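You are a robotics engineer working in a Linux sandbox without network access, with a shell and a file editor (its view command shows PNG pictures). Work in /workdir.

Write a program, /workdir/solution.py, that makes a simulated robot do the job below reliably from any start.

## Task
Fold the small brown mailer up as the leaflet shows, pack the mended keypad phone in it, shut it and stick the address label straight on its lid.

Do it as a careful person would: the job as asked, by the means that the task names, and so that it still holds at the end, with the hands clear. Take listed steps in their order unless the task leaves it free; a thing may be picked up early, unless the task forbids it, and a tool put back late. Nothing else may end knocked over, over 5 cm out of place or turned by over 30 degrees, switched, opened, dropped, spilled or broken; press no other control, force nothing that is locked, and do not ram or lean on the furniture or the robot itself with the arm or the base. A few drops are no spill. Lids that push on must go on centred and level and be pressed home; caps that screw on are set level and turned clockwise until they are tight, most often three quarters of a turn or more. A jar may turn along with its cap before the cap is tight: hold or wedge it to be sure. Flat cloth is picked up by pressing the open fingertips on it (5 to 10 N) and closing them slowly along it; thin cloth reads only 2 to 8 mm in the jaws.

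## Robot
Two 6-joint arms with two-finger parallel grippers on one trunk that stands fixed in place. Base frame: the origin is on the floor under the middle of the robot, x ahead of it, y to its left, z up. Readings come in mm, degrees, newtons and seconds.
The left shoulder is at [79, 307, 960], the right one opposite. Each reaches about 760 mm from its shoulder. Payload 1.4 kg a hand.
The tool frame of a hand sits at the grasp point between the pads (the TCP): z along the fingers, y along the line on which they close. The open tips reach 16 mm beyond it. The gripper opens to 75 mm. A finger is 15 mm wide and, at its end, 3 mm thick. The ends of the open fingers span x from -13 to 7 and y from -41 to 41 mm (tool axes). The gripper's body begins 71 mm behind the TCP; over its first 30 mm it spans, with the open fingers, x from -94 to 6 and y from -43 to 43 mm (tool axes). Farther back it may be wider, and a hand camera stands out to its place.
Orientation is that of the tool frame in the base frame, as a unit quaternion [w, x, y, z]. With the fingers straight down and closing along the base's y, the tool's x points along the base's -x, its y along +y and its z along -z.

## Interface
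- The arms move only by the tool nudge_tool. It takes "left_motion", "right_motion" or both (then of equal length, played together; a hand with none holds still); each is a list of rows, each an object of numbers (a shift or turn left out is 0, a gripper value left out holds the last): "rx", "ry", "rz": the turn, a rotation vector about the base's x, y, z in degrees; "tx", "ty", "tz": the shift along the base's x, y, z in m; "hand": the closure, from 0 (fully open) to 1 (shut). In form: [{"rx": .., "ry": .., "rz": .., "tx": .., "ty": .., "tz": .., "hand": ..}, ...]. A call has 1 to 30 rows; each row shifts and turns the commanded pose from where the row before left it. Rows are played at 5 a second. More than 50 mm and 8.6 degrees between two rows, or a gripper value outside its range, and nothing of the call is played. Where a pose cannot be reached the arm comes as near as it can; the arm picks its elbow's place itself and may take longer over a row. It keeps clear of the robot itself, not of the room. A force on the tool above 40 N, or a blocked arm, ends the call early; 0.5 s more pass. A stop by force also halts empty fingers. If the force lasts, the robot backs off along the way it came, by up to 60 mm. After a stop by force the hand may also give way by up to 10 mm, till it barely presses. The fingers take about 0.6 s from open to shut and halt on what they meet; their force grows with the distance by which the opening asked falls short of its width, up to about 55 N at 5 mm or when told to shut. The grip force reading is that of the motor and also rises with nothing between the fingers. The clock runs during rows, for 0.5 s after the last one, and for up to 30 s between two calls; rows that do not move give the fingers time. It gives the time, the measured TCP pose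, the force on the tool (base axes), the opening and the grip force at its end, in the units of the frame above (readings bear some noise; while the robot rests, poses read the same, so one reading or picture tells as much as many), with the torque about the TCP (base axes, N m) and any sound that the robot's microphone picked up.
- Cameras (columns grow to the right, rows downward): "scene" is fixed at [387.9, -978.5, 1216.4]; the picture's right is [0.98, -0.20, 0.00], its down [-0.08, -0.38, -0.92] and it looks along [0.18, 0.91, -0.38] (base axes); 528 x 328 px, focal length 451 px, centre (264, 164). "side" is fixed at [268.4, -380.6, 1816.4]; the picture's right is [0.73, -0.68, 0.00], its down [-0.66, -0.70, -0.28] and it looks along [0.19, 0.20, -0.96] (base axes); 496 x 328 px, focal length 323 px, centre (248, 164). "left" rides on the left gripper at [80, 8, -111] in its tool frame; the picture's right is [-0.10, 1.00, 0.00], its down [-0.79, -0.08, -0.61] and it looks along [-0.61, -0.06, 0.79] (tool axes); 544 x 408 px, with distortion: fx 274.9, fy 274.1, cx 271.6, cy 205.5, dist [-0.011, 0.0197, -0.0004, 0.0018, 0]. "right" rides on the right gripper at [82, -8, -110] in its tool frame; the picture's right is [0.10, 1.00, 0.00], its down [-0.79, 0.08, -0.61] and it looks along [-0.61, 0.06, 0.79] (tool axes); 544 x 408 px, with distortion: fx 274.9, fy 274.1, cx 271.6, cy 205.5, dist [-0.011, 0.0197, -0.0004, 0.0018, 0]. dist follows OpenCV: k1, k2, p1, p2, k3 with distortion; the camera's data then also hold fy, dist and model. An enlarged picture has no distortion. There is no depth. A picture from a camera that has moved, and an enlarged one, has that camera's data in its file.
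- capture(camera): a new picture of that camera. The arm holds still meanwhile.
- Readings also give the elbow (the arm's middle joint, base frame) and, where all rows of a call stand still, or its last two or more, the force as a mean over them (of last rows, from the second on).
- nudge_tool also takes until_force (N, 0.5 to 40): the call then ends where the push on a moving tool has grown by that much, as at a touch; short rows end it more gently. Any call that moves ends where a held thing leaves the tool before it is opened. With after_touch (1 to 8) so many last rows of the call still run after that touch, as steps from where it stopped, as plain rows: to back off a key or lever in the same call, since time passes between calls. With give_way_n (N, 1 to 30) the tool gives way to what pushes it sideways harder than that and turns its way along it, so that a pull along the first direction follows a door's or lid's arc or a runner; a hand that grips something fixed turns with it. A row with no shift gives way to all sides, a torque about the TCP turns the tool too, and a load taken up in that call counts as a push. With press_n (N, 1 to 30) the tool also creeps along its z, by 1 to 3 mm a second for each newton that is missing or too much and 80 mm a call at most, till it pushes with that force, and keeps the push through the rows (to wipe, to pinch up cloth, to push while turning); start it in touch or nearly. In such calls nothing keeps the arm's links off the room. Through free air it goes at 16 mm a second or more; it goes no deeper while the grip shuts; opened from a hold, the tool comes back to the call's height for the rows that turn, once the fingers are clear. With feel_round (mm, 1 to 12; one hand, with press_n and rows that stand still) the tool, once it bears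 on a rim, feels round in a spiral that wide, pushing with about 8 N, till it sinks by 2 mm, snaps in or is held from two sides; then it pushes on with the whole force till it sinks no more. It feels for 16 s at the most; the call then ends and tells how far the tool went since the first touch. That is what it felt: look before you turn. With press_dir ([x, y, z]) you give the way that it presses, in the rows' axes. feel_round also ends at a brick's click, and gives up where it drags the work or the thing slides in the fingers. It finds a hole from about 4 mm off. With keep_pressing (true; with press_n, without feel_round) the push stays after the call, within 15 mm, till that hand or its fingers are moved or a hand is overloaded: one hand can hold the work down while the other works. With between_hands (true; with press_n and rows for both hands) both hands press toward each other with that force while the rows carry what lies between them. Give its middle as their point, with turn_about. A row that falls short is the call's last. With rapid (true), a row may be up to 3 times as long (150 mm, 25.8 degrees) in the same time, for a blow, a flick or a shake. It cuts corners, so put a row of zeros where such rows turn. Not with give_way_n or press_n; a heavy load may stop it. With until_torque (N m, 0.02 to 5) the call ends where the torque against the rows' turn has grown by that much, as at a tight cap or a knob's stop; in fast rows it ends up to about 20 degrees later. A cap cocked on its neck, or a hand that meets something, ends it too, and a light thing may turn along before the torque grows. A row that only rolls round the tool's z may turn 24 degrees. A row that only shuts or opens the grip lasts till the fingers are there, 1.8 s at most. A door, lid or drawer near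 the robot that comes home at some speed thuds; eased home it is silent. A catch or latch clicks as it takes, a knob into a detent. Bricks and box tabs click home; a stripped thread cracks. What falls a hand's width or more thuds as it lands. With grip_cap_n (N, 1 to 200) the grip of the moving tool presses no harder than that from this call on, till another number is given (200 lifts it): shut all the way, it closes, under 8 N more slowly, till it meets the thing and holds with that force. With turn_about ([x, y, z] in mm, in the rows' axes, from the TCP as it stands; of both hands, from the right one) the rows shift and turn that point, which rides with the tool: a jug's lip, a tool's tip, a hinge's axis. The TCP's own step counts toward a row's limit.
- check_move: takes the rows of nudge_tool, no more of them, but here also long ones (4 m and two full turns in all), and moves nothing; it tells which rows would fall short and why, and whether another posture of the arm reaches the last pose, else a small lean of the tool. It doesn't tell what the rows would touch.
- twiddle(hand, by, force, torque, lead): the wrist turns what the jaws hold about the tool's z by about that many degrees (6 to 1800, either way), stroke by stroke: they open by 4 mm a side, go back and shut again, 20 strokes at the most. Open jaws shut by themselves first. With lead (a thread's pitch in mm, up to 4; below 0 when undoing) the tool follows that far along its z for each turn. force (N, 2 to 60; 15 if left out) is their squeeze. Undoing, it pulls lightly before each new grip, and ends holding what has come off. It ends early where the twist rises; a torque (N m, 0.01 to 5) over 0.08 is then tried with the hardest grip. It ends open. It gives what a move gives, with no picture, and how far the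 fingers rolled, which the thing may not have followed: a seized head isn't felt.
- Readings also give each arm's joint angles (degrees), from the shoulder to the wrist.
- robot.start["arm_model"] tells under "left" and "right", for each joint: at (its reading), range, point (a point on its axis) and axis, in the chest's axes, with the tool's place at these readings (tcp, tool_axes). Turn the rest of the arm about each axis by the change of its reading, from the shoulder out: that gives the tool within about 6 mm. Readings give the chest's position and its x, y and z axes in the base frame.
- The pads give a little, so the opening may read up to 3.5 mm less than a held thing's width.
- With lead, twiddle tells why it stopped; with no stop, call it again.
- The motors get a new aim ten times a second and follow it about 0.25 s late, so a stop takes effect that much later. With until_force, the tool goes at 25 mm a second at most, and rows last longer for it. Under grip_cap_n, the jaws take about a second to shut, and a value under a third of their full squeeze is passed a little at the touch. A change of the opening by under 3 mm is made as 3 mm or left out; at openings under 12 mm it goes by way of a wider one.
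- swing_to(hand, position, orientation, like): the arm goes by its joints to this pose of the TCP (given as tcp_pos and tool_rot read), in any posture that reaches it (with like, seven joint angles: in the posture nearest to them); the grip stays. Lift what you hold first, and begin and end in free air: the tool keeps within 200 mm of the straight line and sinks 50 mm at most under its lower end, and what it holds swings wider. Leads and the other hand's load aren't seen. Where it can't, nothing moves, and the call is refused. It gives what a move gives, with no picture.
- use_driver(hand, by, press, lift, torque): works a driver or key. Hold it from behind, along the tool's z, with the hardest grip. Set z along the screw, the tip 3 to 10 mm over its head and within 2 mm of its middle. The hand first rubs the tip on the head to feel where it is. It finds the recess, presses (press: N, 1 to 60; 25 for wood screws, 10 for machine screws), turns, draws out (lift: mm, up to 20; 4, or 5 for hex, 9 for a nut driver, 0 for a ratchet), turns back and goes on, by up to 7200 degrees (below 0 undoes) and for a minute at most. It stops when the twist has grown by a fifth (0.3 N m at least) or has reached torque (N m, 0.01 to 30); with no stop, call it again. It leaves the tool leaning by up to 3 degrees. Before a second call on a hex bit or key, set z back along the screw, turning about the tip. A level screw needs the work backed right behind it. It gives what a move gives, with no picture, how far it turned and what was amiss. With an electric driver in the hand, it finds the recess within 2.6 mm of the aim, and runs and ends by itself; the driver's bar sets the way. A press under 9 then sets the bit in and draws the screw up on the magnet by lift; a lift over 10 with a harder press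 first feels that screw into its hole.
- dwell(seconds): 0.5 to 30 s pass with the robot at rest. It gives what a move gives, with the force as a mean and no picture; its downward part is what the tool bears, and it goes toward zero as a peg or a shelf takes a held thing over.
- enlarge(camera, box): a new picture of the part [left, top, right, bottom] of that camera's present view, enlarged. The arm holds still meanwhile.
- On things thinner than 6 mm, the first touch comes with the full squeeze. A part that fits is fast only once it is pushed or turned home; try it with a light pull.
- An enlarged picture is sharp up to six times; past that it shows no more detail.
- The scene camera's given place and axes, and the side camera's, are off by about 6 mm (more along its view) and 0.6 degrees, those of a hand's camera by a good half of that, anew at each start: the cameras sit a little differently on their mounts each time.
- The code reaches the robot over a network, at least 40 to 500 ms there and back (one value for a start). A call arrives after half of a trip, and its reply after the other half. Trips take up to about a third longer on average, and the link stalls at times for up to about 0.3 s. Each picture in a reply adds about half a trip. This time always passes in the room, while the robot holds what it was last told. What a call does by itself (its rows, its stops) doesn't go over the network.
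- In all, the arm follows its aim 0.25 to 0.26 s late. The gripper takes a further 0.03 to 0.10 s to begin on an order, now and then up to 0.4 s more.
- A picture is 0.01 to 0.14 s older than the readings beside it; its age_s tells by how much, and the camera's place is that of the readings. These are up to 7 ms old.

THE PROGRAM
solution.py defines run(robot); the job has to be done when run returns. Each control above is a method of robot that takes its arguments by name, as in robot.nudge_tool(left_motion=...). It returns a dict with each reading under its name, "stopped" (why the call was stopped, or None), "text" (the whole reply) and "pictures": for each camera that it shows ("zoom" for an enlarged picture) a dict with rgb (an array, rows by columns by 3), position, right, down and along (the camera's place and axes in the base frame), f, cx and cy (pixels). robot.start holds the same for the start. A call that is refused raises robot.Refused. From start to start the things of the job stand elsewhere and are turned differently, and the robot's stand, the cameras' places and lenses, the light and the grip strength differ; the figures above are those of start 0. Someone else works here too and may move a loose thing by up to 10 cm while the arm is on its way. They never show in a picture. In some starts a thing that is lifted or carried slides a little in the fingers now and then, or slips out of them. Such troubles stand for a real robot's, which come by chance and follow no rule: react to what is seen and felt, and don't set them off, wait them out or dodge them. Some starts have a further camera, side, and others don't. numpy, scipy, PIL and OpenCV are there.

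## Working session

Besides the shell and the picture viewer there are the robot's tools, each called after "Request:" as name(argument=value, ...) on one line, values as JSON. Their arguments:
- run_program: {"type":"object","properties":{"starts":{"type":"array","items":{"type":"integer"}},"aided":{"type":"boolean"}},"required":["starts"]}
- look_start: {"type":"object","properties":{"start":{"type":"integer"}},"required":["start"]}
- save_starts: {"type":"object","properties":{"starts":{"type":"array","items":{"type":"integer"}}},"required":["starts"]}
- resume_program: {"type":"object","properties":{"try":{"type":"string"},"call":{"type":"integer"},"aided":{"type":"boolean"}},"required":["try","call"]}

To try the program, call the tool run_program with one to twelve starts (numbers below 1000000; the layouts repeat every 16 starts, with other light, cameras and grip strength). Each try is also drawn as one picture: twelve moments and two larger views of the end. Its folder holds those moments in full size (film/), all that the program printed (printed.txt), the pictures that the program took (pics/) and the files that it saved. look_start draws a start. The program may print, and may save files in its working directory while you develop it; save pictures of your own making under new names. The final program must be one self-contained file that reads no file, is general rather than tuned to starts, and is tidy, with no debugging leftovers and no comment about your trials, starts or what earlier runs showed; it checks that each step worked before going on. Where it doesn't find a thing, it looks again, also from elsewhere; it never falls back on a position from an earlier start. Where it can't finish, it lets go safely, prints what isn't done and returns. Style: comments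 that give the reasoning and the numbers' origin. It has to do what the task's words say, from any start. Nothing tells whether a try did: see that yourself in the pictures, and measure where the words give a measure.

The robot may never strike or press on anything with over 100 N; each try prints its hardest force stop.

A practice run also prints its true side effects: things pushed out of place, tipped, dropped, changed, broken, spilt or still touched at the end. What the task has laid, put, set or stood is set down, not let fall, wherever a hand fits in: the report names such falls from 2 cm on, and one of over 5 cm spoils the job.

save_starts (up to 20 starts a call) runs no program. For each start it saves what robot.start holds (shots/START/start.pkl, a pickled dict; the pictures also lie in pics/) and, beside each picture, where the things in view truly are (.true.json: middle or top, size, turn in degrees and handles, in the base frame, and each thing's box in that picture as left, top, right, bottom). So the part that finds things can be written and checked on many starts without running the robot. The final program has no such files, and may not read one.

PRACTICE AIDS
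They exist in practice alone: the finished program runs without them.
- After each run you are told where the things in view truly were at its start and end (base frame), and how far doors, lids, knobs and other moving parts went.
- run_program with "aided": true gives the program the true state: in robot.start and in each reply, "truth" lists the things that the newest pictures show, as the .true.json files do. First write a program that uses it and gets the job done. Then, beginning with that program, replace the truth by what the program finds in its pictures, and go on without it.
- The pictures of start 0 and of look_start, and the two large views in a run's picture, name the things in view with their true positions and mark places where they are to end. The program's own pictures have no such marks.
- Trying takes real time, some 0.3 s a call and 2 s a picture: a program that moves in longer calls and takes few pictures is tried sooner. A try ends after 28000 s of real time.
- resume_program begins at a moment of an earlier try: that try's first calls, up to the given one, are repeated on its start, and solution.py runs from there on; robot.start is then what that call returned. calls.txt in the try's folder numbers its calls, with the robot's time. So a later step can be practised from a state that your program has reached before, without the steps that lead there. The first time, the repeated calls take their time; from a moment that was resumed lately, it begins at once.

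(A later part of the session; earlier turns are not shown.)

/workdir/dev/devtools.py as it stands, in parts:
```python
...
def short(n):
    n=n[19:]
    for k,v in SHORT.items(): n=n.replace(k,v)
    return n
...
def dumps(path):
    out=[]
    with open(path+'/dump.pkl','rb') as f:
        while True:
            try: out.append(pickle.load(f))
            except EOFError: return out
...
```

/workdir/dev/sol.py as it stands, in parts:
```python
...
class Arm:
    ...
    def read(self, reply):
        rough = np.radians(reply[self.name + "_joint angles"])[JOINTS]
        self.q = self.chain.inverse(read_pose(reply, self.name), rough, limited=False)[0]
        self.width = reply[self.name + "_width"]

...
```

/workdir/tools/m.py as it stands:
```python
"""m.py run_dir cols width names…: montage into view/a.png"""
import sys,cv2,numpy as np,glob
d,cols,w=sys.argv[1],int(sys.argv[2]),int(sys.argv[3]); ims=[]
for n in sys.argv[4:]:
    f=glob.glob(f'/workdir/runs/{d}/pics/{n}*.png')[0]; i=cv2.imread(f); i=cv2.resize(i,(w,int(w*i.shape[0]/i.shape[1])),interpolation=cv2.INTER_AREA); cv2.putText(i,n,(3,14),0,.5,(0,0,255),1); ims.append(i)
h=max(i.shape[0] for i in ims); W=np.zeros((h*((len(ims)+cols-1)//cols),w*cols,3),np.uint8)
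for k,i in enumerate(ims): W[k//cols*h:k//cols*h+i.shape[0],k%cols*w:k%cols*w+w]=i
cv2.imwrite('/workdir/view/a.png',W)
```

```bash
cd /workdir; cat src/70_survey.py src/45_moves.py; cat dev/devtools.py 2>/dev/null | head -150; ls dev tools
```

```text
# ---------------------------------------------------------------------------------------------------- looking round
class Surveyor(Mover):
    """Finds the things on the bench."""

    def picture(self, arm):
        return View(self.rig.call("capture", camera=arm.name)["pictures"][arm.name], arm.pose() @ arm.mount)

    def overview(self, back):
        """A picture from each hand, high over its half of the bench; the more `back`, the farther out it looks."""
        self.travel_both({side: place(AHEAD @ hand_turn(side, (0, back, 0)), (290 + 2 * back, -190 * side, 980))
                          for side in HANDS}, 0, cap=20, rest=2)
        return [self.picture(arm) for arm in self.arms.values()]

    def calibration_poses(self, arm, count, seed):
        """Poses that see the blank from 200 to 290 mm above it, with joint angles as unlike each other as can be."""
        rng, n = np.random.default_rng(seed), 1500
        R = AHEAD @ hand_turn(arm.side, rng.uniform((-20, -15, -30), (45, 45, 110), (n, 3)))
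        sight = R @ (-0.45, 0, 0.89)  # a little above the middle of the picture, where the fingers are not
        target = apply(self.M, (0, 30, 0)) + lifted(rng.uniform(-40, 40, (n, 2)))
        T = place(R, target + sight * (rng.uniform(200, 290, n) / sight[:, 2])[:, None], arm.mount[:3, 3])
        x, y, z = T[:, :3, 3].T
        T = T[(z > 870) & (z < 1050) & (x > 200) & (x < 500) & (np.abs(y) < 330)]  # above the feeder, short of the leaflet
        T = T[self.spare(arm, T[:, None], 0, other=self.standing(self.arms[-arm.side])) > 5][:60]
        if len(T) < count:
            raise Failed("the blank lies where the cameras cannot see it well")
        q = np.array([arm.chain.inverse(t, arm.q)[0] for t in T])
        scaled = (q - q.mean(0)) / q.std(0)
        chosen = [np.argmax((scaled ** 2).sum(1))]
        while len(chosen) < count:
            chosen.append(np.argmax(np.min([((scaled - scaled[k]) ** 2).sum(1) for k in chosen], 0)))
        return T[sorted(chosen, key=lambda k: q[k, 5])]

    def parking(self, side):
        return place(AHEAD @ hand_turn(side, (10, 5, 20)), (320, self.M[1, 3] / 2 - 320 * side, 940))

    def park(self):
        self.travel_both({side: self.parking(side) for side in HANDS}, 0, cap=20, rest=0)

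    def calibrate(self):
        sightings = []
        for side, arm in self.arms.items():
            aside = place(AHEAD @ hand_turn(-side, (10, 10, 20)), (290, 420 * side, 960))
            self.travel_both({-side: aside, side: arm.goal}, 0)
            for T in self.calibration_poses(arm, 7, 0):
                self.travel(arm, T, rest=2)
                view = self.picture(arm)
                fit = camera_from_blank(view, self.M)
                if fit:
                    sightings.append((arm, arm.bent(), *fit))
        self.M, misfits = calibrate_arms(self.arms, self.M, sightings)
        dev_log("  misfits", misfits)  #DEV

    def note_phone(self, phone):
        self.phone, self.blocks["phone"] = phone, (shift(phone, EZ * PHONE[2] / 2), PHONE / 2)

    def note_label(self, label):
        self.label = label
        self.blocks["feeder"] = (label @ pose(None, (0, LABEL_OUT, -FEEDER[2] / 2)), FEEDER / 2)
        self.blocks["label"] = (label, np.r_[LABEL / 2, 1])

    def survey(self):
        for arm in self.arms.values():
            self.rig.anchor(arm)
        views = self.overview(5) + self.overview(35)
        fixed = [View(p, camera_pose(p)) for name, p in self.rig.robot.start["pictures"].items() if name not in HANDS.values()]
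        self.M, score = find_blank(views + fixed)
        self.calibrate()
        views = self.overview(5) + self.overview(35)
        self.white = {side: view.white for side, view in zip(self.arms, views)}
        dev_gauge(self)  #DEV
        dev_dump("overview2", views, self.M)  #DEV
        self.near, self.left, foot = find_bench(views, self.M)
        board = foot @ about((0, 0, 0), EX, LEAFLET_SLOPE) @ pose(None, (0, LEAFLET[1] / 2, -40))
        self.blocks["leaflet"] = (board, np.r_[LEAFLET / 2, 40])
        self.note_phone(find_phone(views))
        self.note_label(find_label(views))
        dev_log("  bench", self.near, self.left, xy_yaw(foot), "phone", xy_yaw(self.phone), "label", xy_yaw(self.label))  #DEV

    def viewpoint(self, arm, target, like, other=()):
        """A pose that has the target in the upper part of the picture, above the fingers. like: hand_tilt and distance."""
        def make(x):
            R = AHEAD @ hand_tilt(arm.side, x[:, 0], x[:, 1])
            camera = target - R @ (-sin(15), 0, cos(15)) * x[:, 2:]
            return inv(self.M) @ place(R, camera, arm.mount[:3, 3])[:, None]

        return self.M @ self.best(arm, make, like, [15, 25, 60], 0, other=other)[0][0]

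    def look(self):
        """Each hand sees the mailer aslant from its own side."""
        height = max(apply(F, lifted(PANELS[name].outline.points))[:, 2].max() for name, F in frames(self.angles).items())
        target, like = apply(self.M, (0, 45 if self.angles["back"] < 50 else 5, min(height / 3, 45))), [27, 55, 335]
        left = self.viewpoint(self.arms[-1], target, like)
        right = self.viewpoint(self.arms[1], target, like, swept(self.arms[-1], [left], 0))
        self.travel_both({-1: left, 1: right}, 0, cap=20, rest=2)
        views = [self.picture(arm) for arm in self.arms.values()]
        dev_look(self, views)  #DEV
        self.park()


# ---------------------------------------------------------------------------------------------------- moving
class Mover(Room):
    """Moves of the hands that all steps share."""

    def __init__(self, robot):
        super().__init__()
        self.rig = Rig(robot)
        self.arms = self.rig.arms

    def tip(self, arm, point=TIP):
        """Where a point of the tool is, in the mailer's frame."""
        return apply(inv(self.M) @ arm.pose(), point)

    def together(self, moves, **options):
        """moves: arm -> (poses, opening, force). Opening and force are one value or a list; None keeps the opening."""
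        full = {}
        for arm, (path, opening, force) in moves.items():
            loads = [f if len(f) == 9 else load(f) for f in np.atleast_2d(np.zeros(3) if force is None else force)]
            full[arm] = (path, np.atleast_1d(arm.opening if opening is None else opening), loads)
        self.rig.play(full, **options)

    def go(self, arm, path, opening=None, force=None, **options):
        self.together({arm: (path, opening, force)}, **options)

    def stay(self, arm, rows, opening=None, force=None, **options):
        self.go(arm, [arm.goal] * rows, opening, force, **options)

    def via(self, arm, keys, step=8, turn=5, opening=None, force=None, **options):
        """Straight from one key pose to the next."""
        path, openings = [arm.goal], [arm.opening]
        for T, width in zip(keys, np.broadcast_to(arm.opening if opening is None else opening, len(keys))):
            part = line(path[-1], T, step, turn)
            path += part
            openings += list(np.linspace(openings[-1], width, len(part) + 1)[1:])
        self.go(arm, path[1:], openings[1:], force, **options)

    def route(self, arm, goal, opening, other):
        """The shortest of some detours (higher, farther out, nearer) that is clear: poses, openings and spare room."""
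        def numbers(T):
            back, lean, spin = Rotation.from_matrix(AHEAD.T @ T[:3, :3] @ UPRIGHT.T).as_euler("XYZ", degrees=True)
            return np.r_[apply(T, TIP), lean * arm.side, back, wrap(spin * arm.side - 30) + 30]  # as the wrist turns

        def poses(x):
            return place(AHEAD @ hand_turn(arm.side, x[..., 3:]), x[..., :3])

        start, end, routes = numbers(arm.goal), numbers(goal), []
        for height in (0, 800, 850, 900, 960):
            a, b = (np.r_[x[:2], max(x[2], height), x[3:]] for x in (start, end))
            routes += [(start, a, (a + b) / 2 - (near, arm.side * out, 0, 0, 0, 0), b, end)
                       for out in (0, 80, 160) for near in (0, 90)]
        routes = np.array(routes)
        widths = np.array([arm.opening, arm.opening, (arm.opening + opening) / 2, opening, opening])
        t = np.linspace(0, 1, 7)[1:, None]
        samples = poses((routes[:, :-1, None] * (1 - t) + routes[:, 1:, None] * t).reshape(len(routes), -1, 6))
        sampled_widths = np.interp(np.arange(1, 25) / 6, range(5), widths)
        spare = self.spare(arm, samples[:1], sampled_widths, other=other)
        if spare[0] < 8:
            spare = self.spare(arm, samples, sampled_widths, other=other)
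        lengths = np.linalg.norm(np.diff(routes[:len(spare), :, :3], axis=1), axis=-1).sum(1)
        k = np.argmax(np.minimum(spare, 8) - lengths / 100)
        path, openings = [], []
        for i, (a, b) in enumerate(zip(routes[k], routes[k][1:])):
            n = int(np.ceil(max(np.linalg.norm((b - a)[:3]) / 40, np.abs(b - a)[3:].sum() / 9)))
            path += list(poses(np.linspace(a, b, n + 1)[1:])) if n else []
            openings += list(np.linspace(widths[i], widths[i + 1], n + 1)[1:])
        dev_route(self, arm, samples[k:k + 1], sampled_widths, other, spare[k])  #DEV
        return path or [goal], openings[:-1] + [opening], spare[k]

    def standing(self, arm):
        return swept(arm, [arm.goal], arm.opening)

    def travel(self, arm, goal, opening=None, **options):
        path, openings, spare = self.route(arm, goal, arm.opening if opening is None else opening,
                                           self.standing(self.arms[-arm.side]))
        if spare < -25:
            raise Failed(f"no way for the {arm.name} hand")
        self.go(arm, path, openings, **{"free": True, **options})

    def travel_both(self, goals, opening, **options):
        """goals: side -> pose. The hands go at the same time if they stay apart, else one after the other."""
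        routes = {self.arms[side]: self.route(self.arms[side], T, opening, ()) for side, T in goals.items()}
        n = max(len(path) for path, _, _ in routes.values())
        a, b = (body(arm, np.array(padded(path, n)), padded(widths, n))[0] for arm, (path, widths, _) in routes.items())
        apart = (np.linalg.norm(a[:, :, None] - b[:, None], axis=-1) - shunned(RADIUS) - shunned(RADIUS)[:, None]).min()
        if apart > 0 and min(spare for _, _, spare in routes.values()) > -25:
            self.together({arm: (path, widths, None) for arm, (path, widths, _) in routes.items()}, free=True, **options)
            return
        blocked = {s: self.route(self.arms[s], T, opening, self.standing(self.arms[-s]))[2] for s, T in goals.items()}
        for side in sorted(goals, key=blocked.get, reverse=True):
            self.travel(self.arms[side], goals[side], opening, **options)
import numpy as np, glob, pickle, time, os, sys, traceback
np.set_printoptions(precision=1,suppress=True,linewidth=220)
class D: ck=0; calls=0; truth={}; t=0; t0=time.time(); c0=time.process_time(); dumps=[]; mod=None; dry=False; verbose=False; plans=[]; quiet=False
class StopRun(Exception): pass
def dev_log(*a,verbose=False):
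    if D.quiet: return
    if a and a[0]=='>>' and D.stop and D.stop(*a[1:]): raise StopRun
    if a[0]=='>>': a=(*a,'@%d'%D.ck)
    for n in ['verbose.txt']+['log.txt']*(not verbose):
        with open(n,'a') as f: print(*a,file=f)
SHORT={'right ':'R','left ':'L','front ':'f','back ':'b','inner wall':'in','outer wall':'out','wall top':'top','lid wing':'wing','tuck flap':'tuck','fwall':'front','bwall':'back'}
def short(n):
    n=n[19:]
    for k,v in SHORT.items(): n=n.replace(k,v)
    return n
def dev_call(rig,name,r):
    D.calls+=1; D.t=r.get('t',D.t)
    if name in('capture','enlarge'):
        for t in r.get('truth') or []: D.truth[t['name']]=dict(t,call=D.calls)
    else:
        note=[l for l in r.get('text','').split('\n') if l and not l.startswith(('t:','left_','right_','chest','stops so far')) and 'joints allow' not in l]
        if note and not D.dry: dev_log('  note#%d'%D.calls,' | '.join(note)[:300])
def true_state(age=4):
    A={};m=None
    for n,t in D.truth.items():
        if D.calls-t['call']>=age: continue
        if 'now' in t: A[short(n)]=t['now']
        if n=='small brown mailer': m=np.r_[t['centre'][:2],t['yaw']]
    return m,A
def clock(): return '#%d t%.0f wall%.0f cpu%.0f'%(D.calls,D.t,time.time()-D.t0,time.process_time()-D.c0)
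def dev_truth(job,tag):
    m,A=true_state(); M=job.M; e=np.array([M[0,3],M[1,3],np.degrees(np.arctan2(M[1,0],M[0,0]))])
    s=' '.join('%s=%d%s'%(k,round(v),'(%+d)'%round(v-A[k]) if k in A and abs(v-A[k])>=2.5 else '' if k in A or not A else '?') for k,v in job.angles.items() if abs(v)>=2.5 or abs(A.get(k,0))>=2.5)
    dev_log('[%s %s]'%(tag,clock()),e,'' if m is None else 'err %s'%((e-m+180)%360-180),s)
def plain(x):
    if type(x).__name__=='View': return dict(rgb=np.rint(x.rgb*x.white).astype(np.uint8),f=x.focal[0],fy=x.focal[1],cx=x.centre[0],cy=x.centre[1],dist=x.distortion,T=x.T)
    if isinstance(x,(list,tuple)): return [plain(v) for v in x]
    return x
def dev_dump(tag,*a):
    if D.dry: return
    with open('dump.pkl','ab') as f: pickle.dump((tag,D.calls,plain(a),dict(D.truth)),f)
def dev_plan(job,arm,x,gaps):
    w=sorted(gaps.items(),key=lambda kv:kv[1])[:3]; who=sys._getframe(2).f_code.co_name; D.plans.append((who,w[0][1],w[0][0],gaps['reach']))
    dev_log('  plan',who,arm.name,np.rint(x).astype(int),' '.join('%s %d'%(k,min(v,99)) for k,v in w),verbose=w[0][1]>-8)
def dev_route(job,arm,T,w,other,spare):
    if spare<-3:
        g=job.gaps(arm,T,w,other=other); k=min(g,key=lambda k:g[k][0]); dev_log('  route',arm.name,k,int(g[k][0]),sys._getframe(3).f_code.co_name,verbose=spare>-10)
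def dev_checkpoint(job,tag=''):
    if D.dry: return
    S={k:v for k,v in vars(job).items() if k not in('rig','arms')}
    arms={s:dict(vars(a),chain=vars(a.chain)) for s,a in job.arms.items()}
    pickle.dump((S,arms,D.calls),open('ck_%d.pkl'%D.calls,'wb')); D.ck=D.calls
def dev_restore(cls,robot,path):
    import types
    mod=sys.modules[cls.__module__] if cls.__module__ in sys.modules else None
    start=pickle.load(open('/workdir/shots/0/start.pkl','rb')); job=cls(types.SimpleNamespace(start=start)); job.rig.robot=robot
    S,arms,D.calls=pickle.load(open(path,'rb')); vars(job).update(S)
    for s,a in job.arms.items():
        vars(a.chain).update(arms[s].pop('chain',{})); vars(a).update(arms[s])
    return job
def dumps(path):
    out=[]
    with open(path+'/dump.pkl','rb') as f:
        while True:
            try: out.append(pickle.load(f))
            except EOFError: return out
D.peek=False; D.G=None; D.aided=True; D.stop=None
def _level(x,y,yaw):
    c,s=np.cos(np.radians(yaw)),np.sin(np.radians(yaw)); return np.array([[c,-s,0,x],[s,c,0,y],[0,0,1,743.],[0,0,0,1]])
def dev_gauge(job):
    m,A=true_state(50)
    if m is not None: job.G=job.M@np.linalg.inv(_level(*m))
def zoom_box(job,name,half,z=40):
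    p=job.fixed[name]; d=job.M[:3,3]+[0,0,z]-p['position']; c=np.array([d@p['right'],d@p['down']])/(d@p['along'])*p['f']+[p['cx'],p['cy']]; h=half*p['f']/(d@p['along'])
    H,W=p['shape'][:2]; return [int(max(0,c[0]-h*1.3)),int(max(0,c[1]-h)),int(min(W,c[0]+h*1.3)),int(min(H,c[1]+h))]
def fixed_cams(job):
    if not hasattr(job,'fixed'): job.fixed={n:dict({k:np.array(v) for k,v in p.items() if k in('position','right','down','along','f','cx','cy')},shape=p['rgb'].shape) for n,p in job.rig.robot.start['pictures'].items() if n in('scene','side')}
def state_text(A): return ' '.join('%s=%d'%(k,round(v)) for k,v in sorted(A.items()) if abs(v)>=2.5)
def dev_peek(job,tag):
    if not D.peek or D.dry: return
    fixed_cams(job); job.rig.call('enlarge',camera='scene',box=zoom_box(job,'scene',130)); m,A=true_state(1)
    dev_log('   ~',tag,'#%d'%D.calls,m,state_text(A))
def dev_look(job,views):
    fixed_cams(job); r=job.rig.call('enlarge',camera='scene',box=zoom_box(job,'scene',190,50))
    m,A=true_state(3); prior=(job.M.copy(),dict(job.angles)); ph=D.truth.get('mended keypad phone')
    if m is not None: job.M=job.G@_level(*m)
    job.angles.update({k:v for k,v in A.items() if k in job.angles})
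    dev_dump('look',views,prior,(job.M,dict(job.angles),list(A)),{k:v for k,v in r['pictures']['zoom'].items()},job.G)
    if ph and not job.packed and D.calls-ph['call']<3:
        P=job.G@_level(*ph['centre'][:2],ph['yaw']); P[2,3]=740; job.note_phone(P)
    M=job.M; dev_log('[%s]'%clock(),np.array([M[0,3],M[1,3],np.degrees(np.arctan2(M[1,0],M[0,0]))]).round(),state_text(job.angles),'' if len(A)==16 else 'unseen '+' '.join(k for k in job.angles if k not in A))
def dev_run(Job,robot,ck=None,first=None):
    try:
        if ck: job=dev_restore(Job,robot,glob.glob('/workdir/runs/%s_start*/ck_%d.pkl'%ck[:2] if len(ck)<3 else '/workdir/runs/%s_start%d/ck_%d.pkl'%(ck[0],ck[2],ck[1]))[0])
        else: job=Job(robot); job.survey(); job.park()
        D.job=job
        if first: first(job)
        job.finish()
    except StopRun: pass
    except Exception: dev_log(traceback.format_exc()[-900:])
    dev_log('END',clock())
def again(n,*a,most=2):
    "true when a step other than a pinch has been tried `most` times, or the mailer was slid 4 times for it"
    return (n!='pinch' and D.job.tries[n,a]>=most+(n=='raise_back')) or D.job.slides[n,a]>=4
def dev_label(job,tag):
    if not D.peek or D.dry: return
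    fixed_cams(job); M=job.M; a=job.arms[1]; job.M=a.pose()@np.array([[1,0,0,0],[0,1,0,0],[0,0,1,45],[0,0,0,1.]]); box=zoom_box(job,'scene',70,0); job.M=M
    job.rig.call('enlarge',camera='scene',box=box); t=D.truth.get('address label',{}); m,A=true_state(1)
    dev_log('   ~',tag,'#%d'%D.calls,m,'label',{k:v for k,v in t.items() if k in('centre','yaw','tilt')},t.get('call')==D.calls,a.width,verbose=False)
dev:
__pycache__
base.py
blank.py
card.py
data.py
devtools.py
ex.py
fake.py
geo.py
job.py
off.py
old_solution.py
plan.py
probe_fit.py
rig.py
sol.py
steps.py

tools:
build.py
dry.sh
ed.py
fitarm.py
fitarm2.py
fitarm3.py
fric.py
go.sh
last.sh
layouts.py
log.py
log.sh
m.py
mont.py
outl.py
pk.py
pnp.py
rect.py
scan.py
```

```bash
cd /workdir; cat src/40_room.py; sed -n 95,257p src/30_arm.py
```

```text
# ---------------------------------------------------------------------------------------------------- clearance
AHEAD = rot(EZ, -90)  # the mailer's axes when its front faces the robot
UPRIGHT = axes(-EZ, -EY)  # fingers down, closing along X, the camera toward the mailer's front


def hand_turn(side, angles):
    """The tool's rotation in the mailer's axes, for arrays of (lean, back, spin).

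    From UPRIGHT, spin swings the camera to the hand's own side, lean tips the wrist to that side, and back tips
    it toward the mailer's front.
    """
    lean, back, spin = np.moveaxis(np.asarray(angles, float), -1, 0)
    return turned("XYZ", back, side * lean, side * spin) @ UPRIGHT


def hand_tilt(side, tilt, azimuth, spin=0):
    """The rotation that tips the wrist toward an azimuth (0: the front, 90: its own side), both fingertips level."""
    return turned("ZXZ", side * azimuth, tilt, side * spin) @ UPRIGHT


def posture(arm, T):
    """Closed-form inverse kinematics for whole arrays of poses, with the link lengths of the arm model.

    Gives the degrees that are left to the nearest joint limit, and points along wrist, forearm and upper arm.
    """
    upper, fore, wrist_link, s = 264.0, 252.2, 74.0, -arm.side
    shoulder, R = np.array([60, 300 * s, 960.0]), T[..., :3, :3]
    wrist = R @ (-44, 0, -166.3) + T[..., :3, 3] - shoulder
    x, z, outward = R[..., 0], R[..., 2], unit(wrist * (1, 1, 0))
    pitch = np.arctan2((z * outward).sum(-1), z[..., 2]) % (2 * np.pi)
    along = outward * np.sin(pitch)[..., None] + EZ * np.cos(pitch)[..., None]
    across = outward * np.cos(pitch)[..., None] - EZ * np.sin(pitch)[..., None]
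    knuckle = wrist - wrist_link * along
    r, h = (knuckle * outward).sum(-1) - 20, knuckle[..., 2]
    bend = np.arccos(np.clip((r * r + h * h - upper ** 2 - fore ** 2) / (2 * upper * fore), -1, 1))
    lift = np.arctan2(r, h) - np.arctan2(fore * np.sin(bend), upper + fore * np.cos(bend))
    q = np.stack([-s * np.arctan2(wrist[..., 1], wrist[..., 0]), lift, bend + 13.76 * RAD,
                  pitch - lift - bend - 13.76 * RAD, np.arccos(np.clip(-s * (z * np.cross(EZ, outward)).sum(-1), -1, 1)),
                  np.arctan2((x * np.cross(-s * z, across)).sum(-1), (x * across).sum(-1))], -1)
    margin = np.minimum(q - arm.chain.limits[:, 0], arm.chain.limits[:, 1] - q).min(-1) / RAD
    margin = np.minimum(margin, (upper + fore - np.hypot(r, h)) / 2)
    elbow = outward * (20 + upper * np.sin(lift))[..., None] + EZ * upper * np.cos(lift)[..., None]
    points = [wrist - across * 45, wrist - across * 70] + [knuckle + (elbow - knuckle) * t for t in np.linspace(0, 1, 6)]
    return margin, np.stack(points + [elbow * t for t in (0.75, 0.5, 0.25, 0)], -2) + shoulder


def hand_spheres():
    """The shut hand as spheres: centre, radius, the finger it moves with (-1, 0, 1), and the gap it should keep."""
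    spheres = []
    for finger in (-1, 1):
        for z in (13, 5, -5, -17, -30, -44, -60):  # a finger thickens toward its root, and its -x side slopes out
            r = 1.5 + (16 - z) * 0.1
            back = -5 if z > 10 else -13 - max(0, 4 - z) * 1.05
            spheres += [(x, finger * r, z, r + 1, finger, 3 * (z < -10))
                        for x in np.linspace(6 - r, back + r, int(max(2, (6 - back) / max(2 * r, 8) + 1)))]
    spheres += [(x, y, -85, 15, 0, 6) for x in (-80, -56, -32, -8) for y in (-30, -10, 10, 30)]  # rail
    spheres += [(-44, 0, z, 31, 0, 10) for z in (-110, -135, -160, -185)]  # motor
    spheres += [(x, 0, -113, 7, 0, 12) for x in (0, 20, 40, 60)] + [(88, 0, -120, 22, 0, 8)]  # camera on its stalk
    return np.array(spheres)


HAND = hand_spheres()
RADIUS = np.r_[HAND[:, 3], 33, 33, 42, [40] * 9]  # the hand's spheres, then those of the arm
KEEP = np.r_[HAND[:, 5], [12] * 12]  # 0 marks the fingertips
FINGER = np.r_[HAND[:, 4] != 0, [False] * 12]


def body(arm, T, opening):
    """The centres of the arm's spheres at the poses T, and the margin to its joint limits."""
    margin, links = posture(arm, T)
    local = HAND[:, :3] + np.asarray(opening, float)[..., None, None] / 2 * HAND[:, 4:5] * EY
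    return np.concatenate([local @ np.swapaxes(T[..., :3, :3], -1, -2) + T[..., None, :3, 3], links], -2), margin


def shunned(radius):
    """How far a sphere has to stay from the other arm: the robot refuses to come closer, above all at its wrists."""
    return radius + np.where(radius > 32, 15, 8)


def swept(arm, T, opening):
    """The space that an arm takes up over the poses T: a search tree for each size of sphere."""
    centres = body(arm, np.asarray(T), opening)[0].reshape(-1, len(RADIUS), 3)
    sizes = (0, 5, 10, 15, 22, 33, 42)
    return [(cKDTree(centres[:, (RADIUS > low) & (RADIUS <= high)].reshape(-1, 3)), shunned(high))
            for low, high in zip(sizes, sizes[1:])]


def block_gap(points, block):
    T, half = block
    return np.linalg.norm(np.maximum(np.abs(apply(inv(T), points)) - half, 0), axis=-1)


class Room:
    """What is known of the things on the bench, and the search for hand poses that keep clear of them."""

    def __init__(self):
        self.M = None  # the mailer's pose
        self.angles = dict.fromkeys(CREASES, 0.0)
        self.cramp = 0.0  # the mm of room that the plans made so far lack
        self.blocks = {"trunk": (pose(None, (0, 0, 426)), np.array([162, 900, 426]))}  # pose and half sizes

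    def state(self, **changes):
        return {**self.angles, **changes}

    def spot(self, name, x, y, off, changes):
        """The point `off` mm off the outer face of a panel, at (x, y) of the flat blank, in the mailer's frame."""
        return apply(frames(self.state(**changes))[name], (x, y, -CARD - off))

    def gaps(self, arm, T, opening, states=None, touch=(), other=()):
        """Spare room of each candidate path T[n], by what limits it. states: the creases at each pose of the paths.

        The fingers may meet the panels in `touch`; `other` is the space swept by the other arm.
        """
        centres, margin = body(arm, T, opening)
        need = RADIUS + KEEP
        gaps = {"reach": (margin - 6).min(-1) * 1.5, "bench": (centres[..., 2] - TABLE - need)[..., KEEP > 0].min((1, 2))}
        camera = centres[..., len(HAND) - 1:len(HAND), :]  # the one part of the hand that can meet its own upper arm
        gaps["own arm"] = np.linalg.norm(camera - centres[..., -5:, :], axis=-1).min((1, 2)) - 100
        for name, block in self.blocks.items():
            gaps[name] = (block_gap(centres, block) - need - 10).min((1, 2))
        states = [] if self.M is None else states or [self.angles]
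        for k, angles in enumerate(states):
            points = centres[:, k:k + 1] if len(states) == centres.shape[1] else centres
            for name, F in frames(angles).items():
                if F[2, 2] > 0.999 and abs(F[2, 3]) < CARD:  # it lies on the bench
                    continue
                p = apply(inv(self.M @ F), points)
                gap = np.hypot(np.maximum(PANELS[name].outline.distance(p), 0),
                               np.maximum(np.abs(p[..., 2] + CARD / 2) - CARD / 2, 0)) - need
                gap = np.where(KEEP == 0, 99, gap + 12 * FINGER) if name in touch else gap + 8 * (KEEP == 0)
                gaps[name] = np.minimum(gaps.get(name, 99), gap.min((1, 2)))
        for tree, radius in other:
            gap = (tree.query(centres, distance_upper_bound=130)[0] - radius - shunned(RADIUS)).min((1, 2))
            gaps["other arm"] = np.minimum(gaps.get("other arm", 99), gap)
        return gaps

    def spare(self, *arguments, **options):
        return np.min(list(self.gaps(*arguments, **options).values()), 0)

    def best(self, arm, make, like, span, opening, states=None, touch=(), other=(), pull=6):
        """Searches like +- span for the numbers whose path make(x), in the mailer's frame, has the most room.

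        10 mm to spare are enough; beyond that, numbers near `like` win. Gives the path and the numbers.
        """
        like, span, rng = np.array(like, float), np.array(span, float), np.random.default_rng(0)
        tries = np.vstack([0 * like, rng.uniform(-1, 1, (160, len(like))) * (span > 0)])
        for generation in range(5):
            if generation == 0 and self.spare(arm, self.M @ make(like[None]), opening, states, touch, other)[0] >= 10:
                kept = tries[:1]
                break
            spare = self.spare(arm, self.M @ make(like + tries * span), opening, states, touch, other)
            kept = tries[np.argsort(pull * np.sqrt((tries ** 2).mean(1)) - np.minimum(spare, 10))[:10]]
            noise = rng.normal(0, 0.25 * 0.7 ** generation, (80, len(like)))
            tries = np.vstack([kept, np.clip(np.repeat(kept, 8, 0) + noise, -1, 1) * (span > 0)])
        x = like + kept[0] * span
        path = make(x[None])
        gaps = {name: gap[0] for name, gap in self.gaps(arm, self.M @ path, opening, states, touch, other).items()}
        dev_plan(self, arm, x, gaps)  #DEV
        self.cramp += max(0, -min(gaps.values()))
        if min(gaps.values()) < -15 or gaps["reach"] < -6:
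            raise Failed(f"no room for the {arm.name} hand ({min(gaps, key=gaps.get)})")
        return path[0], x
        self.restart(start)

    def calibrate(self, x):
        """x: six joint zeros, shift and turn of the camera's mount, shift and turn of the shoulder."""
        shoulder = pose(None, self.chain.points[0])
        self.zero = x[:6] * RAD
        self.mount = self.nominal_mount @ pose(from_rotvec(x[9:12] * RAD), x[6:9])
        self.base = shoulder @ pose(from_rotvec(x[15:18] * RAD), x[12:15]) @ inv(shoulder)
        self.goal, self.goal_q = self.pose(), self.q.copy()

    def read(self, reply):
        rough = np.radians(reply[self.name + "_joint angles"])[JOINTS]
        self.q = self.chain.inverse(read_pose(reply, self.name), rough, limited=False)[0]
        self.width = reply[self.name + "_width"]

    def restart(self, reply):
        """After a stop, the robot takes the place it has reached for its command, though not exactly."""
        self.command, self.command_q = read_pose(reply, self.name), self.q.copy()
        self.goal, self.goal_q = self.pose(), self.q.copy()
        self.heading, self.adrift = np.zeros(6), True

    def gravity(self, q):
        T, points, directions = self.chain.links(q)
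        centres = np.array([points[1:3].mean(0), points[2:4].mean(0), points[4], points[5], apply(T, (-45, 0, -110))])
        borne = MASSES * (np.arange(1, 6) >= np.arange(6)[:, None])
        lever = ((centres - points[:, None]) * borne[..., None]).sum(1) / 1000
        return -9.81 * (directions[:, 0] * lever[:, 1] - directions[:, 1] * lever[:, 0])

    def friction_at(self, q):
        """The shoulder's friction grows with the weight it bears."""
        return self.friction + np.eye(6)[1] * 0.13 * RAD * (abs(self.gravity(q)[1]) - 7)

    def bent(self):
        """The joint angles with the give and slack that the readings miss."""
        lag, friction = self.command_q - self.q, self.friction_at(self.q)
        torque = SERVO * (lag - self.offset - np.clip(lag - self.offset, -friction, friction))
        return self.q + GIVE * (self.gravity(self.q) - torque) + SLACK * np.clip(lag / FRICTION, -1, 1)

    def pose(self):
        return self.base @ self.chain.forward(self.bent() + self.zero)

    def compliance(self, point):
        """How far a point of the tool gives way, in mm per N."""
        T, J = self.chain.jacobian(self.q)
        moves = J[:3] + np.cross(J[3:].T, T[:3, :3] @ point).T
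        return moves @ np.diag(1 / SERVO + GIVE) @ moves.T / 1000

    def plan(self, path, loads):
        """The poses to command for a path of true poses. A load is force, point of the tool, and torque (N mm)."""
        q, resting, heading, travelled, commands = self.goal_q, self.q, self.heading, np.zeros(6), []
        for T, load in zip(path, loads):
            q, short = self.chain.inverse(inv(self.base) @ T, q + self.zero + GIVE * self.gravity(q))
            if short > 15:
                raise Failed(f"the {self.name} arm does not reach")
            q = q - self.zero - GIVE * self.gravity(q)
            step = q - resting
            moving = np.abs(step) > 0.12 * RAD
            travelled = np.where(moving & (np.sign(step) != heading), 0, travelled) + np.abs(step) * moving
            heading, resting = np.where(moving, np.sign(step), heading), np.where(moving, q, resting)
            wrench = np.r_[load[:3], np.cross(T[:3, :3] @ load[3:6], load[:3]) + load[6:]]
            spring = self.chain.jacobian(q)[1].T @ wrench / 1000 * (1 / SERVO + GIVE)
            commands.append(q + self.offset + heading * (0.9 * self.friction_at(q) - SLACK) + spring)
        state = dict(goal=path[-1], goal_q=q, heading=heading, travelled=travelled, load=loads[-1], command_q=commands[-1])
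        return [self.chain.forward(c) for c in commands], state

    def learn(self):
        """After a move through free air, a Kalman filter per joint updates its offset and its friction."""
        lag = self.command_q - self.q - self.offset - self.heading * self.friction_at(self.q)
        self.doubt += np.diag([0.05, 0.03]) ** 2 * RAD ** 2
        for i in np.flatnonzero(self.travelled > 0.8 * RAD):
            seen = np.array([1, self.heading[i]])
            gain = self.doubt[i] @ seen / (seen @ self.doubt[i] @ seen + (0.2 * RAD) ** 2)
            self.offset[i] += gain[0] * np.clip(lag[i], -RAD, RAD)
            self.friction[i] += gain[1] * np.clip(lag[i], -RAD, RAD)
            self.doubt[i] -= np.outer(gain, seen @ self.doubt[i])


def load(force, point=TIP, torque=(0, 0, 0)):
    """What a point of the tool is to exert."""
    return np.r_[force, point, torque].astype(float)


def padded(values, n):
    values = list(values)
    return values + values[-1:] * (n - len(values))


class Rig:
    """Both arms behind the robot's calls."""

    def __init__(self, robot):
        self.robot = robot
        self.arms = {side: Arm(side, robot.start) for side in HANDS}
        self.stopped, self.heard = None, ""

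    def call(self, name, **arguments):
        reply = getattr(self.robot, name)(**arguments)
        dev_call(self, name, reply)  #DEV
        if "left_tcp_pos" in reply:
            for arm in self.arms.values():
                arm.read(reply)
        return reply

    def play(self, moves, rest=1, free=False, cap=None, resumes=4):
        """moves: arm -> (true poses, openings, loads), one row each; shorter lists hold their last value."""
        n = max(len(path) for path, _, _ in moves.values())
        moves = {arm: [padded(values, n) for values in move] for arm, move in moves.items()}
        plans = {arm: arm.plan(path, loads) for arm, (path, _, loads) in moves.items()}
        rows, source = {arm: [] for arm in moves}, []
        for k in range(n):
            steps = {arm: diff(plan[k], plan[k - 1] if k else arm.command) for arm, (plan, _) in plans.items()}
            parts = int(np.ceil(max(max(1, np.linalg.norm(d[:3]) / 49, np.linalg.norm(d[3:]) / RAD / 8.5)
                                    for d in steps.values())))  # a row may have 50 mm and 8.6 degrees
            source += [k] * parts
            for arm, d in steps.items():
                row = np.r_[d[:3] / parts / 1000, d[3:] / RAD / parts, np.clip(1 - moves[arm][1][k] / OPEN, 0, 1)]
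                rows[arm] += [dict(zip(("tx", "ty", "tz", "rx", "ry", "rz", "hand"), row.tolist()))] * parts
        source += [n - 1] * rest
        for arm, (plan, state) in plans.items():
            vars(arm).update(state, command=plan[-1], opening=moves[arm][1][-1])
            rows[arm] += [{"hand": rows[arm][-1]["hand"]}] * rest
        options, self.heard = {} if cap is None else {"grip_cap_n": cap}, ""
        for first in range(0, len(source), 30):
            reply = self.call("nudge_tool", **{a.name + "_motion": rows[a][first:first + 30] for a in moves}, **options)
            self.stopped, self.heard = reply["stopped"], self.heard + reply["text"]
            if self.stopped:
                # A stop lets go of both arms' commands, also of an arm that only stood and pressed.
                for arm in self.arms.values():
                    if arm not in moves and arm.load[:3].any():
                        moves[arm] = [[arm.goal] * n, [arm.opening] * n, [arm.load] * n]
                    arm.restart(reply)
                # Card that slips off a finger counts as a thing lost, but is no reason to stop folding.
                if "left the tool" in self.stopped and resumes:
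                    row = [int(word) for word in self.stopped.split() if word.isdigit()][:1] or [1]
                    k = source[min(first + row[0], len(source)) - 1]
                    left = {arm: [values[k:] for values in move] for arm, move in moves.items()}
                    return self.play(left, rest, False, cap, resumes - 1)
                raise Stopped(self.stopped)
        for arm in moves:
            arm.adrift |= f"{arm.name} hand out of reach" in self.heard
            if free and arm.adrift and not arm.load[:3].any():
                self.anchor(arm)
            elif free:
                arm.learn()

    def anchor(self, arm):
        """Rows are relative, so after a stop the robot's command is not exactly known. A swing sets it anew."""
        arm.command_q = arm.command_q - arm.offset
        arm.command = arm.chain.forward(arm.command_q)
        x, y, z, w = Rotation.from_matrix(arm.command[:3, :3]).as_quat().tolist()
        try:
            self.call("swing_to", hand=arm.name, position=arm.command[:3, 3].tolist(), orientation=[w, x, y, z],
                      like=np.insert(np.degrees(arm.command_q), 2, 0).tolist())
        except self.robot.Refused as refusal:
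            dev_log("  swing refused", refusal)  #DEV
            arm.restart(self.call("dwell", seconds=0.5))
            return
        arm.offset, arm.adrift = np.zeros(6), False
        arm.doubt[:, 0], arm.doubt[:, :, 0], arm.doubt[:, 0, 0] = 0, 0, (0.15 * RAD) ** 2
        dev_log("  anchored", arm.name, *[(a.command_q - a.q) / RAD for a in self.arms.values()], verbose=True)  #DEV

    def dwell(self, seconds):
        self.call("dwell", seconds=seconds)
```

```bash
cd /workdir; python3 tools/log.py 076 4 | grep -v "plan viewpoint" | awk '!s[$0]++' | tail -75 | cut -c1-230
```

```text
 bench 290.0 396.0 [722 -18.6 -94 ] phone [619.2 295.2 -39 ] label [508.1 -252.3 -120.7];
@45 pinch Lin: station [458.5 98.7 -96 ] 7.0 -> (0.0, ([410, 10, -88])) 1; way 24; (424 25 -90.) 
@60 pinch Lin: (424 20 -90.) Lin=7
@74 pinch Lin: (423 16 -90.) Lin=17
@88 pinch Rin: (423 15 -90.) Rin=13
@102 pinch Rin: (423 15 -89.) Rin=28
@116 pinch front: (423 15 -90.) front=16
@130 pinch front: (424 16 -90.) front=27
@144 lift_front: (425 15 -89.) front=42
@163 prop_back: (428 8 -88.) back=42 front=32
@186 raise_back 122: (425 5 -89.) back=71
@206 raise_front: (426 5 -89.) front=83
@229 raise_back 152: (418 10 -105.) Rbear=-4 Rwing=-8 back=84
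@255 fold_ear 1 back: (418 11 -105.) Rbear=84 back=77
@274 fold_ear 1 front: (433 16 -95.) Rfear=10
@297 fold_ear 1 front: (433 16 -95.) Rfear=81
@315 fold_ear -1 back: (432 15 -95.) Lbear=86
@333 fold_ear -1 front: (432 15 -95.) Lfear=86
@352 lift_side -1: (432 15 -95.) Lout=42
@378 roll_side -1: !left the tool; !click; (431 13 -97.) Lbear=89 Lfear=89 Lin=99 Lout=90 Ltop=80 Rbear=77 Rfear=74 back=89 front=88
@421 lift_side 1: (432 12 -96.) Rfear=83 Rout=42
@447 roll_side 1: !left the tool; !click; (433 12 -96.) Rbear=90 Rfear=90 Rin=99 Rout=90 Rtop=80
@488 pack: (424 -8 -104.) 
@504 fold_wing 1: station [423.6 -8.3 -104 ] 8.0 -> (0.0, ([410, 10, -88])) 1; way 60; (418 10 -87.) 
@515 fold_wing 1: (417 8 -88.) Rwing=80
@533 fold_wing -1: (419 13 -88.) Lwing=82
@551 fold_tuck: (422 12 -88.) lid=-4 tuck=56
@569 shut_lid: !left the tool; (415 9 -86.) Lwing=88 Rin=86 Rtop=94 Rwing=88 lid=72 tuck=101
@610 shut_lid: (415 6 -85.) lid=91 tuck=90
@645 stick_label: close-up [-4.3 0.8 3.4 0 0 -0.1]; in hand [-0.6 -0.8 2.1 -0.2 -0.2 -0.1] 0.86; (415 6 -85.) lid=70 tuck=101 END #683 t1185 wall1250 cpu49;
```

```bash
cd /workdir; python3 tools/log.py 076 4 569 690 v | grep -v "plan viewpoint" | cut -c1-330; cat tools/log.py | head -60
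```

```text
@569 shut_lid:
  plan __init__ left [19 -1] reach 10 lid 15 front 16
  plan __init__ left [19 -1] reach 10 lid 15 front 16
  guide 2.0:F0,-2 e-2,-1 w1 | 3.0:F-0,-2 e-0,-5 w1 | 4.0:F-0,-3 e6,-6 w0 | 4.0:F0,-4 e3,-3 w0 | 5.0:F0,-4 e-9,-4 w0 | 5.0:F-0,-5 e-7,-3 w0 | 5.0:F-0,-5 e-5,-1 w1
  ~ guided 411 11 -88. back=92 lid=11 tuck=136 !left the tool;
  swung [-0.8 1.2 4 ] 23.8
  ~ swung 401 10 -89. back=92 lid=22 tuck=144
  swung [-1.3 9.2 15 ] 24.1
  ~ swung 401 10 -89. back=92 lid=33 tuck=148
  swung [-1.3 25.8 45.2] 25.1
  ~ swung 401 10 -89. Lwing=85 Rin=85 Rtop=95 back=92 lid=38 tuck=170
  ~ home 1 410 6 -86. Lwing=88 Rin=86 Rtop=94 Rwing=88 back=92 lid=69 tuck=136
  ~ home 2 410 6 -86. Lwing=88 Rin=86 Rtop=94 Rwing=88 back=92 lid=69 tuck=119
  ~ home 3 409 6 -86. Lwing=88 Rin=86 Rtop=94 Rwing=88 back=92 lid=71 tuck=102
  ~ home 4 405 8 -86. Lwing=88 Rin=86 Rtop=94 Rwing=88 back=92 lid=80 tuck=98
  ~ home 5 405 8 -86. Lwing=89 Rin=86 Rtop=94 Rwing=89 back=92 lid=91 tuck=95
  ~ home 6 405 8 -86. Lwing=89 Rin=86 Rtop=94 Rwing=89 back=92 lid=91 tuck=95
  => (415 9 -86.) Lwing=88 Rin=86 Rtop=94 Rwing=88 lid=72 tuck=101
@610 shut_lid:
  plan __init__ left [14 -5] reach 9 front 16 lid 17
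  plan __init__ left [14 -5] reach 9 front 16 lid 17
  guide 2.0:F0,-2 e-2,7 w0 | 2.0:F-0,-1 e3,1 w0 | 3.0:F0,-1 e1,2 w-0 | 4.0:F0,-0 e-1,4 w0 | 5.0:F0,0 e-1,2 w-0
  ~ guided 404 8 -86. 
  swung [-5.3 -7.3 -14 ] 24.8
  ~ swung 404 8 -86. 
  swung [-8.3 -12 -13.5] 24.8
  ~ swung 404 8 -86. lid=79 tuck=98
  swung [-3.9 -5.3 -1.1] 24.4
  ~ swung 406 7 -85. lid=91 tuck=92
  ~ home 1 407 5 -85. lid=90 tuck=92
  ~ home 2 406 6 -85. lid=80 tuck=98
  ~ home 3 406 6 -85. lid=80 tuck=98
  ~ home 4 404 5 -85. lid=86 tuck=93
  ~ home 5 404 5 -85. lid=91 tuck=93
  ~ home 6 404 5 -85. lid=91 tuck=93
  => (415 6 -85.) lid=91 tuck=90
@645 stick_label:
  plan stick_label right [57 0 0] tuck 9 feeder 9 front 10
  plan stick_label left [0 20 25 -5 60] back 16 Lin 17 Lwing 17
  plan stick_label right [57 0 0] tuck 9 feeder 9 front 10
  plan stick_label left [0 20 25 -5 60] back 16 Lin 17 Lwing 17
  label [503.8 -251.6 -120.8 816.6] 0.84 0.98 1
  close-up [-4.3 0.8 3.4 0 0 -0.1]
  ~ gripped 404 5 -85. 
  ~ peeled 404 5 -85. 
  in hand [-0.6 -0.8 2.1 -0.2 -0.2 -0.1] 0.86
  ~ over 404 5 -85. 
  ~ laid 405 5 -85. 
  ~ let go 404 5 -85. 
  plan dab left [10] reach 12 tuck 13 back 17
  ~ dabbed 404 5 -85. 
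  => (415 6 -85.) lid=70 tuck=101
  END #683 t1185 wall1250 cpu49
"""log.py run start [first call] [last call] [v]: one line per step"""
import sys,re
run,S=sys.argv[1:3]; a=[int(x) for x in sys.argv[3:] if x.isdigit()]+[0,0][len([x for x in sys.argv[3:] if x.isdigit()]):]; lo,hi=a[0],a[1] or 1e9; V='v' in sys.argv
L=open(f'/workdir/runs/{run}_start{S}/'+('verbose.txt' if V else 'log.txt')).read().split('\n')
state={}; cur=0; line=''; seen=set(); out=[]
def tidy(s): return re.sub(r'\[ ','[',re.sub(r' +',' ',re.sub(r'np.float64|array|\.(?=[ \]])','',s))).strip()
def flush():
    global line
    if line and lo<=cur<=hi: out.append(line if V else line[:330])
    line=''
def changes(l,keep):
    A={k:int(v) for k,v in re.findall(r'(\w+)=(-?\d+)',l)}; d=' '.join(f'{k}={A.get(k,0)}' for k in dict.fromkeys([*A,*(state if keep else [])]) if abs(A.get(k,0)-state.get(k,0))>=3)
    if keep:
        for k in list(state)+list(A):
            if abs(A.get(k,0)-state.get(k,0))>=3: state[k]=A.get(k,0)
    return d
for l in L:
    if l.startswith('>>'):
        flush(); cur=int(l.split('@')[1]); line='@%d '%cur+l[3:].split('@')[0].strip()+':'; seen=set()
    elif l.startswith('[#'):
        p=re.findall(r'\[([-\d. ]+)\]',l); line+=(' \n  => ' if V else ' ')+'('+tidy(p[0])+') '+changes(l.split('unseen')[0].split('|')[0],True)+(' |'+l.split('|',1)[1] if '|' in l else '')
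    elif l.startswith('   ~'):
        if V: p=re.findall(r'\[([-\d. ]+)\]',l); line+='\n  ~'+l[4:].split('#')[0]+(tidy(p[0]) if p else '')+' '+changes(l,False)
    elif 'note#' in l:
        k=re.findall(r"meet the [\w' ]+|limit at \d+ N|left the tool|\w+ \w+ leant|hand on the other arm|click|thud|blocked",l) or [l.split(' ',3)[-1][:70]]
        for x in k:
            if x not in seen: seen.add(x); line+=' !'+x+';'
    elif 'station' in l and l.rstrip().split('->')[-1].count('None'): continue
    elif l.lstrip().startswith(('plan ','route ')) and not V:
        t=tidy(l); t=re.sub(r'\[.*\] ','',t); t=' '.join(t.split()[:5]).replace('__init__ ','')
        if len(seen)<3 and t[:14] not in seen: seen.add(t[:14]); line+=' '+t+';'
    elif any(k in l for k in('blank fit','anchored','cal [','misfits','foothold' if not V else 'cal [')): continue
    elif l.strip(): line+=('\n  ' if V else ' ')+tidy(l)[:400 if V else 110]+';'*(not V)
flush(); print('\n'.join(out[:int(1e9) if V else 45]))
```

```bash
cd /workdir; cat tools/pk.py; ls runs/076_start4/pics | tail -32; grep -n "~" runs/076_start4/verbose.txt | tail -14 | cut -c1-260
```

```text
"""pk.py run start first last [cols width] : montage of the zoom peeks taken between two calls"""
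import sys,glob,re,os
run,S,a,b=sys.argv[1],sys.argv[2],int(sys.argv[3]),int(sys.argv[4]); d=f'{run}_start{S}'
calls=[l.split() for l in open(f'/workdir/runs/{d}/calls.txt')]; shots=[(int(c[0]),c[3]) for c in calls if c[3] in('capture','enlarge')]
files=sorted([f for f in os.listdir(f'/workdir/runs/{d}/pics') if f.endswith('.png') and not f.startswith('000')],key=lambda f:int(f.split('_')[0]))
shots=shots[-len(files):]; kinds=os.environ.get('K','enlarge')
sel=[(c,f[:-4]) for (c,k),f in zip(shots,files) if a<=c<=b and k in kinds]; print(sel)
os.system(f"python3 /workdir/tools/m.py {d} {' '.join(sys.argv[5:7]) or '3 420'} "+' '.join(f for c,f in sel))
692_zoom.json
692_zoom.png
694_zoom.json
694_zoom.png
699_left.json
699_left.png
700_right.json
700_right.png
701_zoom.json
701_zoom.png
705_right.json
705_right.png
710_zoom.json
710_zoom.png
712_zoom.json
712_zoom.png
715_left.json
715_left.png
717_zoom.json
717_zoom.png
719_zoom.json
719_zoom.png
725_zoom.json
725_zoom.png
736_zoom.json
736_zoom.png
739_left.json
739_left.png
740_right.json
740_right.png
741_zoom.json
741_zoom.png
346:   ~ swung #623 [404.   8. -86.] Lfear=90 Lin=99 Ltop=80 Lwing=88 Rfear=89 Rin=86 Rtop=94 Rwing=88 back=91 front=89 lid=79 tuck=98
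348:   ~ swung #625 [406.   7. -85.] Lfear=90 Lin=99 Ltop=80 Lwing=89 Rfear=89 Rin=86 Rtop=94 Rwing=89 back=91 front=89 lid=91 tuck=92
349:   ~ home 1 #627 [407.   5. -85.] Lfear=90 Lin=99 Lout=90 Ltop=80 Lwing=89 Rfear=89 Rtop=94 Rwing=89 back=91 front=89 lid=90 tuck=92
350:   ~ home 2 #629 [406.   6. -85.] Lfear=90 Lin=99 Ltop=80 Lwing=88 Rfear=89 Rin=86 Rtop=94 Rwing=88 back=91 front=89 lid=80 tuck=98
351:   ~ home 3 #631 [406.   6. -85.] Lfear=90 Lin=99 Ltop=80 Lwing=88 Rfear=89 Rin=86 Rtop=94 Rwing=88 back=91 front=89 lid=80 tuck=98
352:   ~ home 4 #633 [404.   5. -85.] Lfear=90 Lin=99 Ltop=80 Lwing=88 Rfear=89 Rin=86 Rtop=94 Rwing=88 back=91 front=89 lid=86 tuck=93
353:   ~ home 5 #635 [404.   5. -85.] Lfear=90 Lin=99 Ltop=80 Lwing=89 Rfear=89 Rin=86 Rtop=94 Rwing=89 back=91 front=89 lid=91 tuck=93
354:   ~ home 6 #637 [404.   5. -85.] Lfear=90 Lin=99 Ltop=80 Lwing=89 Rfear=89 Rin=86 Rtop=94 Rwing=89 back=91 front=89 lid=91 tuck=93
365:   ~ gripped #652 [404.   5. -85.] label {'centre': [498.0, -252.0, 823.0], 'yaw': -121.0, 'tilt': 0} True 0.7
366:   ~ peeled #654 [404.   5. -85.] label {'centre': [495.0, -252.0, 892.0], 'yaw': -120.0, 'tilt': 40} True 0.7
369:   ~ over #659 [404.   5. -85.] label {'centre': [417.0, -10.0, 822.0], 'yaw': -84.0, 'tilt': 40} True 0.7
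370:   ~ laid #661 [405.   5. -85.] label {'centre': [411.0, -10.0, 802.0], 'yaw': -85.0, 'tilt': 3} True 0.7
371:   ~ let go #667 [404.   5. -85.] label {'centre': [408.0, -10.0, 790.0], 'yaw': -85.0, 'tilt': 3} True 13.9
373:   ~ dabbed #677 [404.   5. -85.] label {'centre': [407.0, -10.0, 789.0], 'yaw': -85.0, 'tilt': 2} True 0.0
```

```bash
cd /workdir; python3 tools/m.py 076_start4 3 420 694_zoom 701_zoom 725_zoom 736_zoom 741_zoom 739_left; python3 - <<'E'
exec(open('/workdir/dev/devtools.py').read())
for tag,call,a,truth in dumps('/workdir/runs/076_start4')[-3:]:
    print(call,{short(n):t['now'] for n,t in truth.items() if 'now' in t and short(n) in('lid','tuck','Lwing','Rwing','back','front')})
print([ (n,t) for n,t in truth.items() if 'lid' in n or n=='small brown mailer' or 'tuck' in n])
E
```

```text
609 {'front': 89.1, 'back': 91.6, 'Lwing': 88.0, 'lid': 72.3, 'tuck': 100.9, 'Rwing': 87.9}
644 {'front': 89.3, 'back': 91.4, 'Lwing': 88.7, 'lid': 91.1, 'tuck': 93.1, 'Rwing': 88.6}
682 {'front': 89.2, 'back': 91.5, 'Lwing': 87.9, 'lid': 69.9, 'tuck': 101.2, 'Rwing': 87.8}
[('small brown mailer', {'name': 'small brown mailer', 'centre': [404.0, 5.0, 741.0], 'size': [186.0, 108.0, 3.0], 'yaw': -85.0, 'tilt': 0, 'foot_top_z': [740.0, 743.0], 'call': 682}), ('small brown mailer left lid wing', {'name': 'small brown mailer left lid wing', 'centre': [394.0, 87.0, 791.0], 'handles': [[378.0, 86.0, 781.0]], 'moves': 'turns', 'axis': [-0.94, -0.08, 0.32], 'pivot': [402.0, 87.0, 806.0], 'now': 87.9, 'shut_open': [90.0, 0.0], 'call': 682}), ('small brown mailer lid', {'name': 'small brown mailer lid', 'centre': [407.0, 5.0, 806.0], 'moves': 'turns', 'axis': [0.08, -1.0, 0.0], 'pivot': [457.0, 9.0, 789.0], 'now': 69.9, 'shut_open': [90.0, 0.0], 'call': 682}), ('small brown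 mailer tuck flap', {'name': 'small brown mailer tuck flap', 'centre': [355.0, 1.0, 803.0], 'handles': [[354.0, 1.0, 790.0]], 'moves': 'turns', 'axis': [0.08, -1.0, 0.0], 'pivot': [358.0, 1.0, 823.0], 'now': 101.2, 'shut_open': [90.0, 0.0], 'call': 682}), ('small brown mailer right lid wing', {'name': 'small brown mailer right lid wing', 'centre': [407.0, -78.0, 791.0], 'handles': [[392.0, -79.0, 781.0]], 'moves': 'turns', 'axis': [0.94, 0.08, -0.32], 'pivot': [416.0, -76.0, 806.0], 'now': 87.8, 'shut_open': [90.0, 0.0], 'call': 682})]
```

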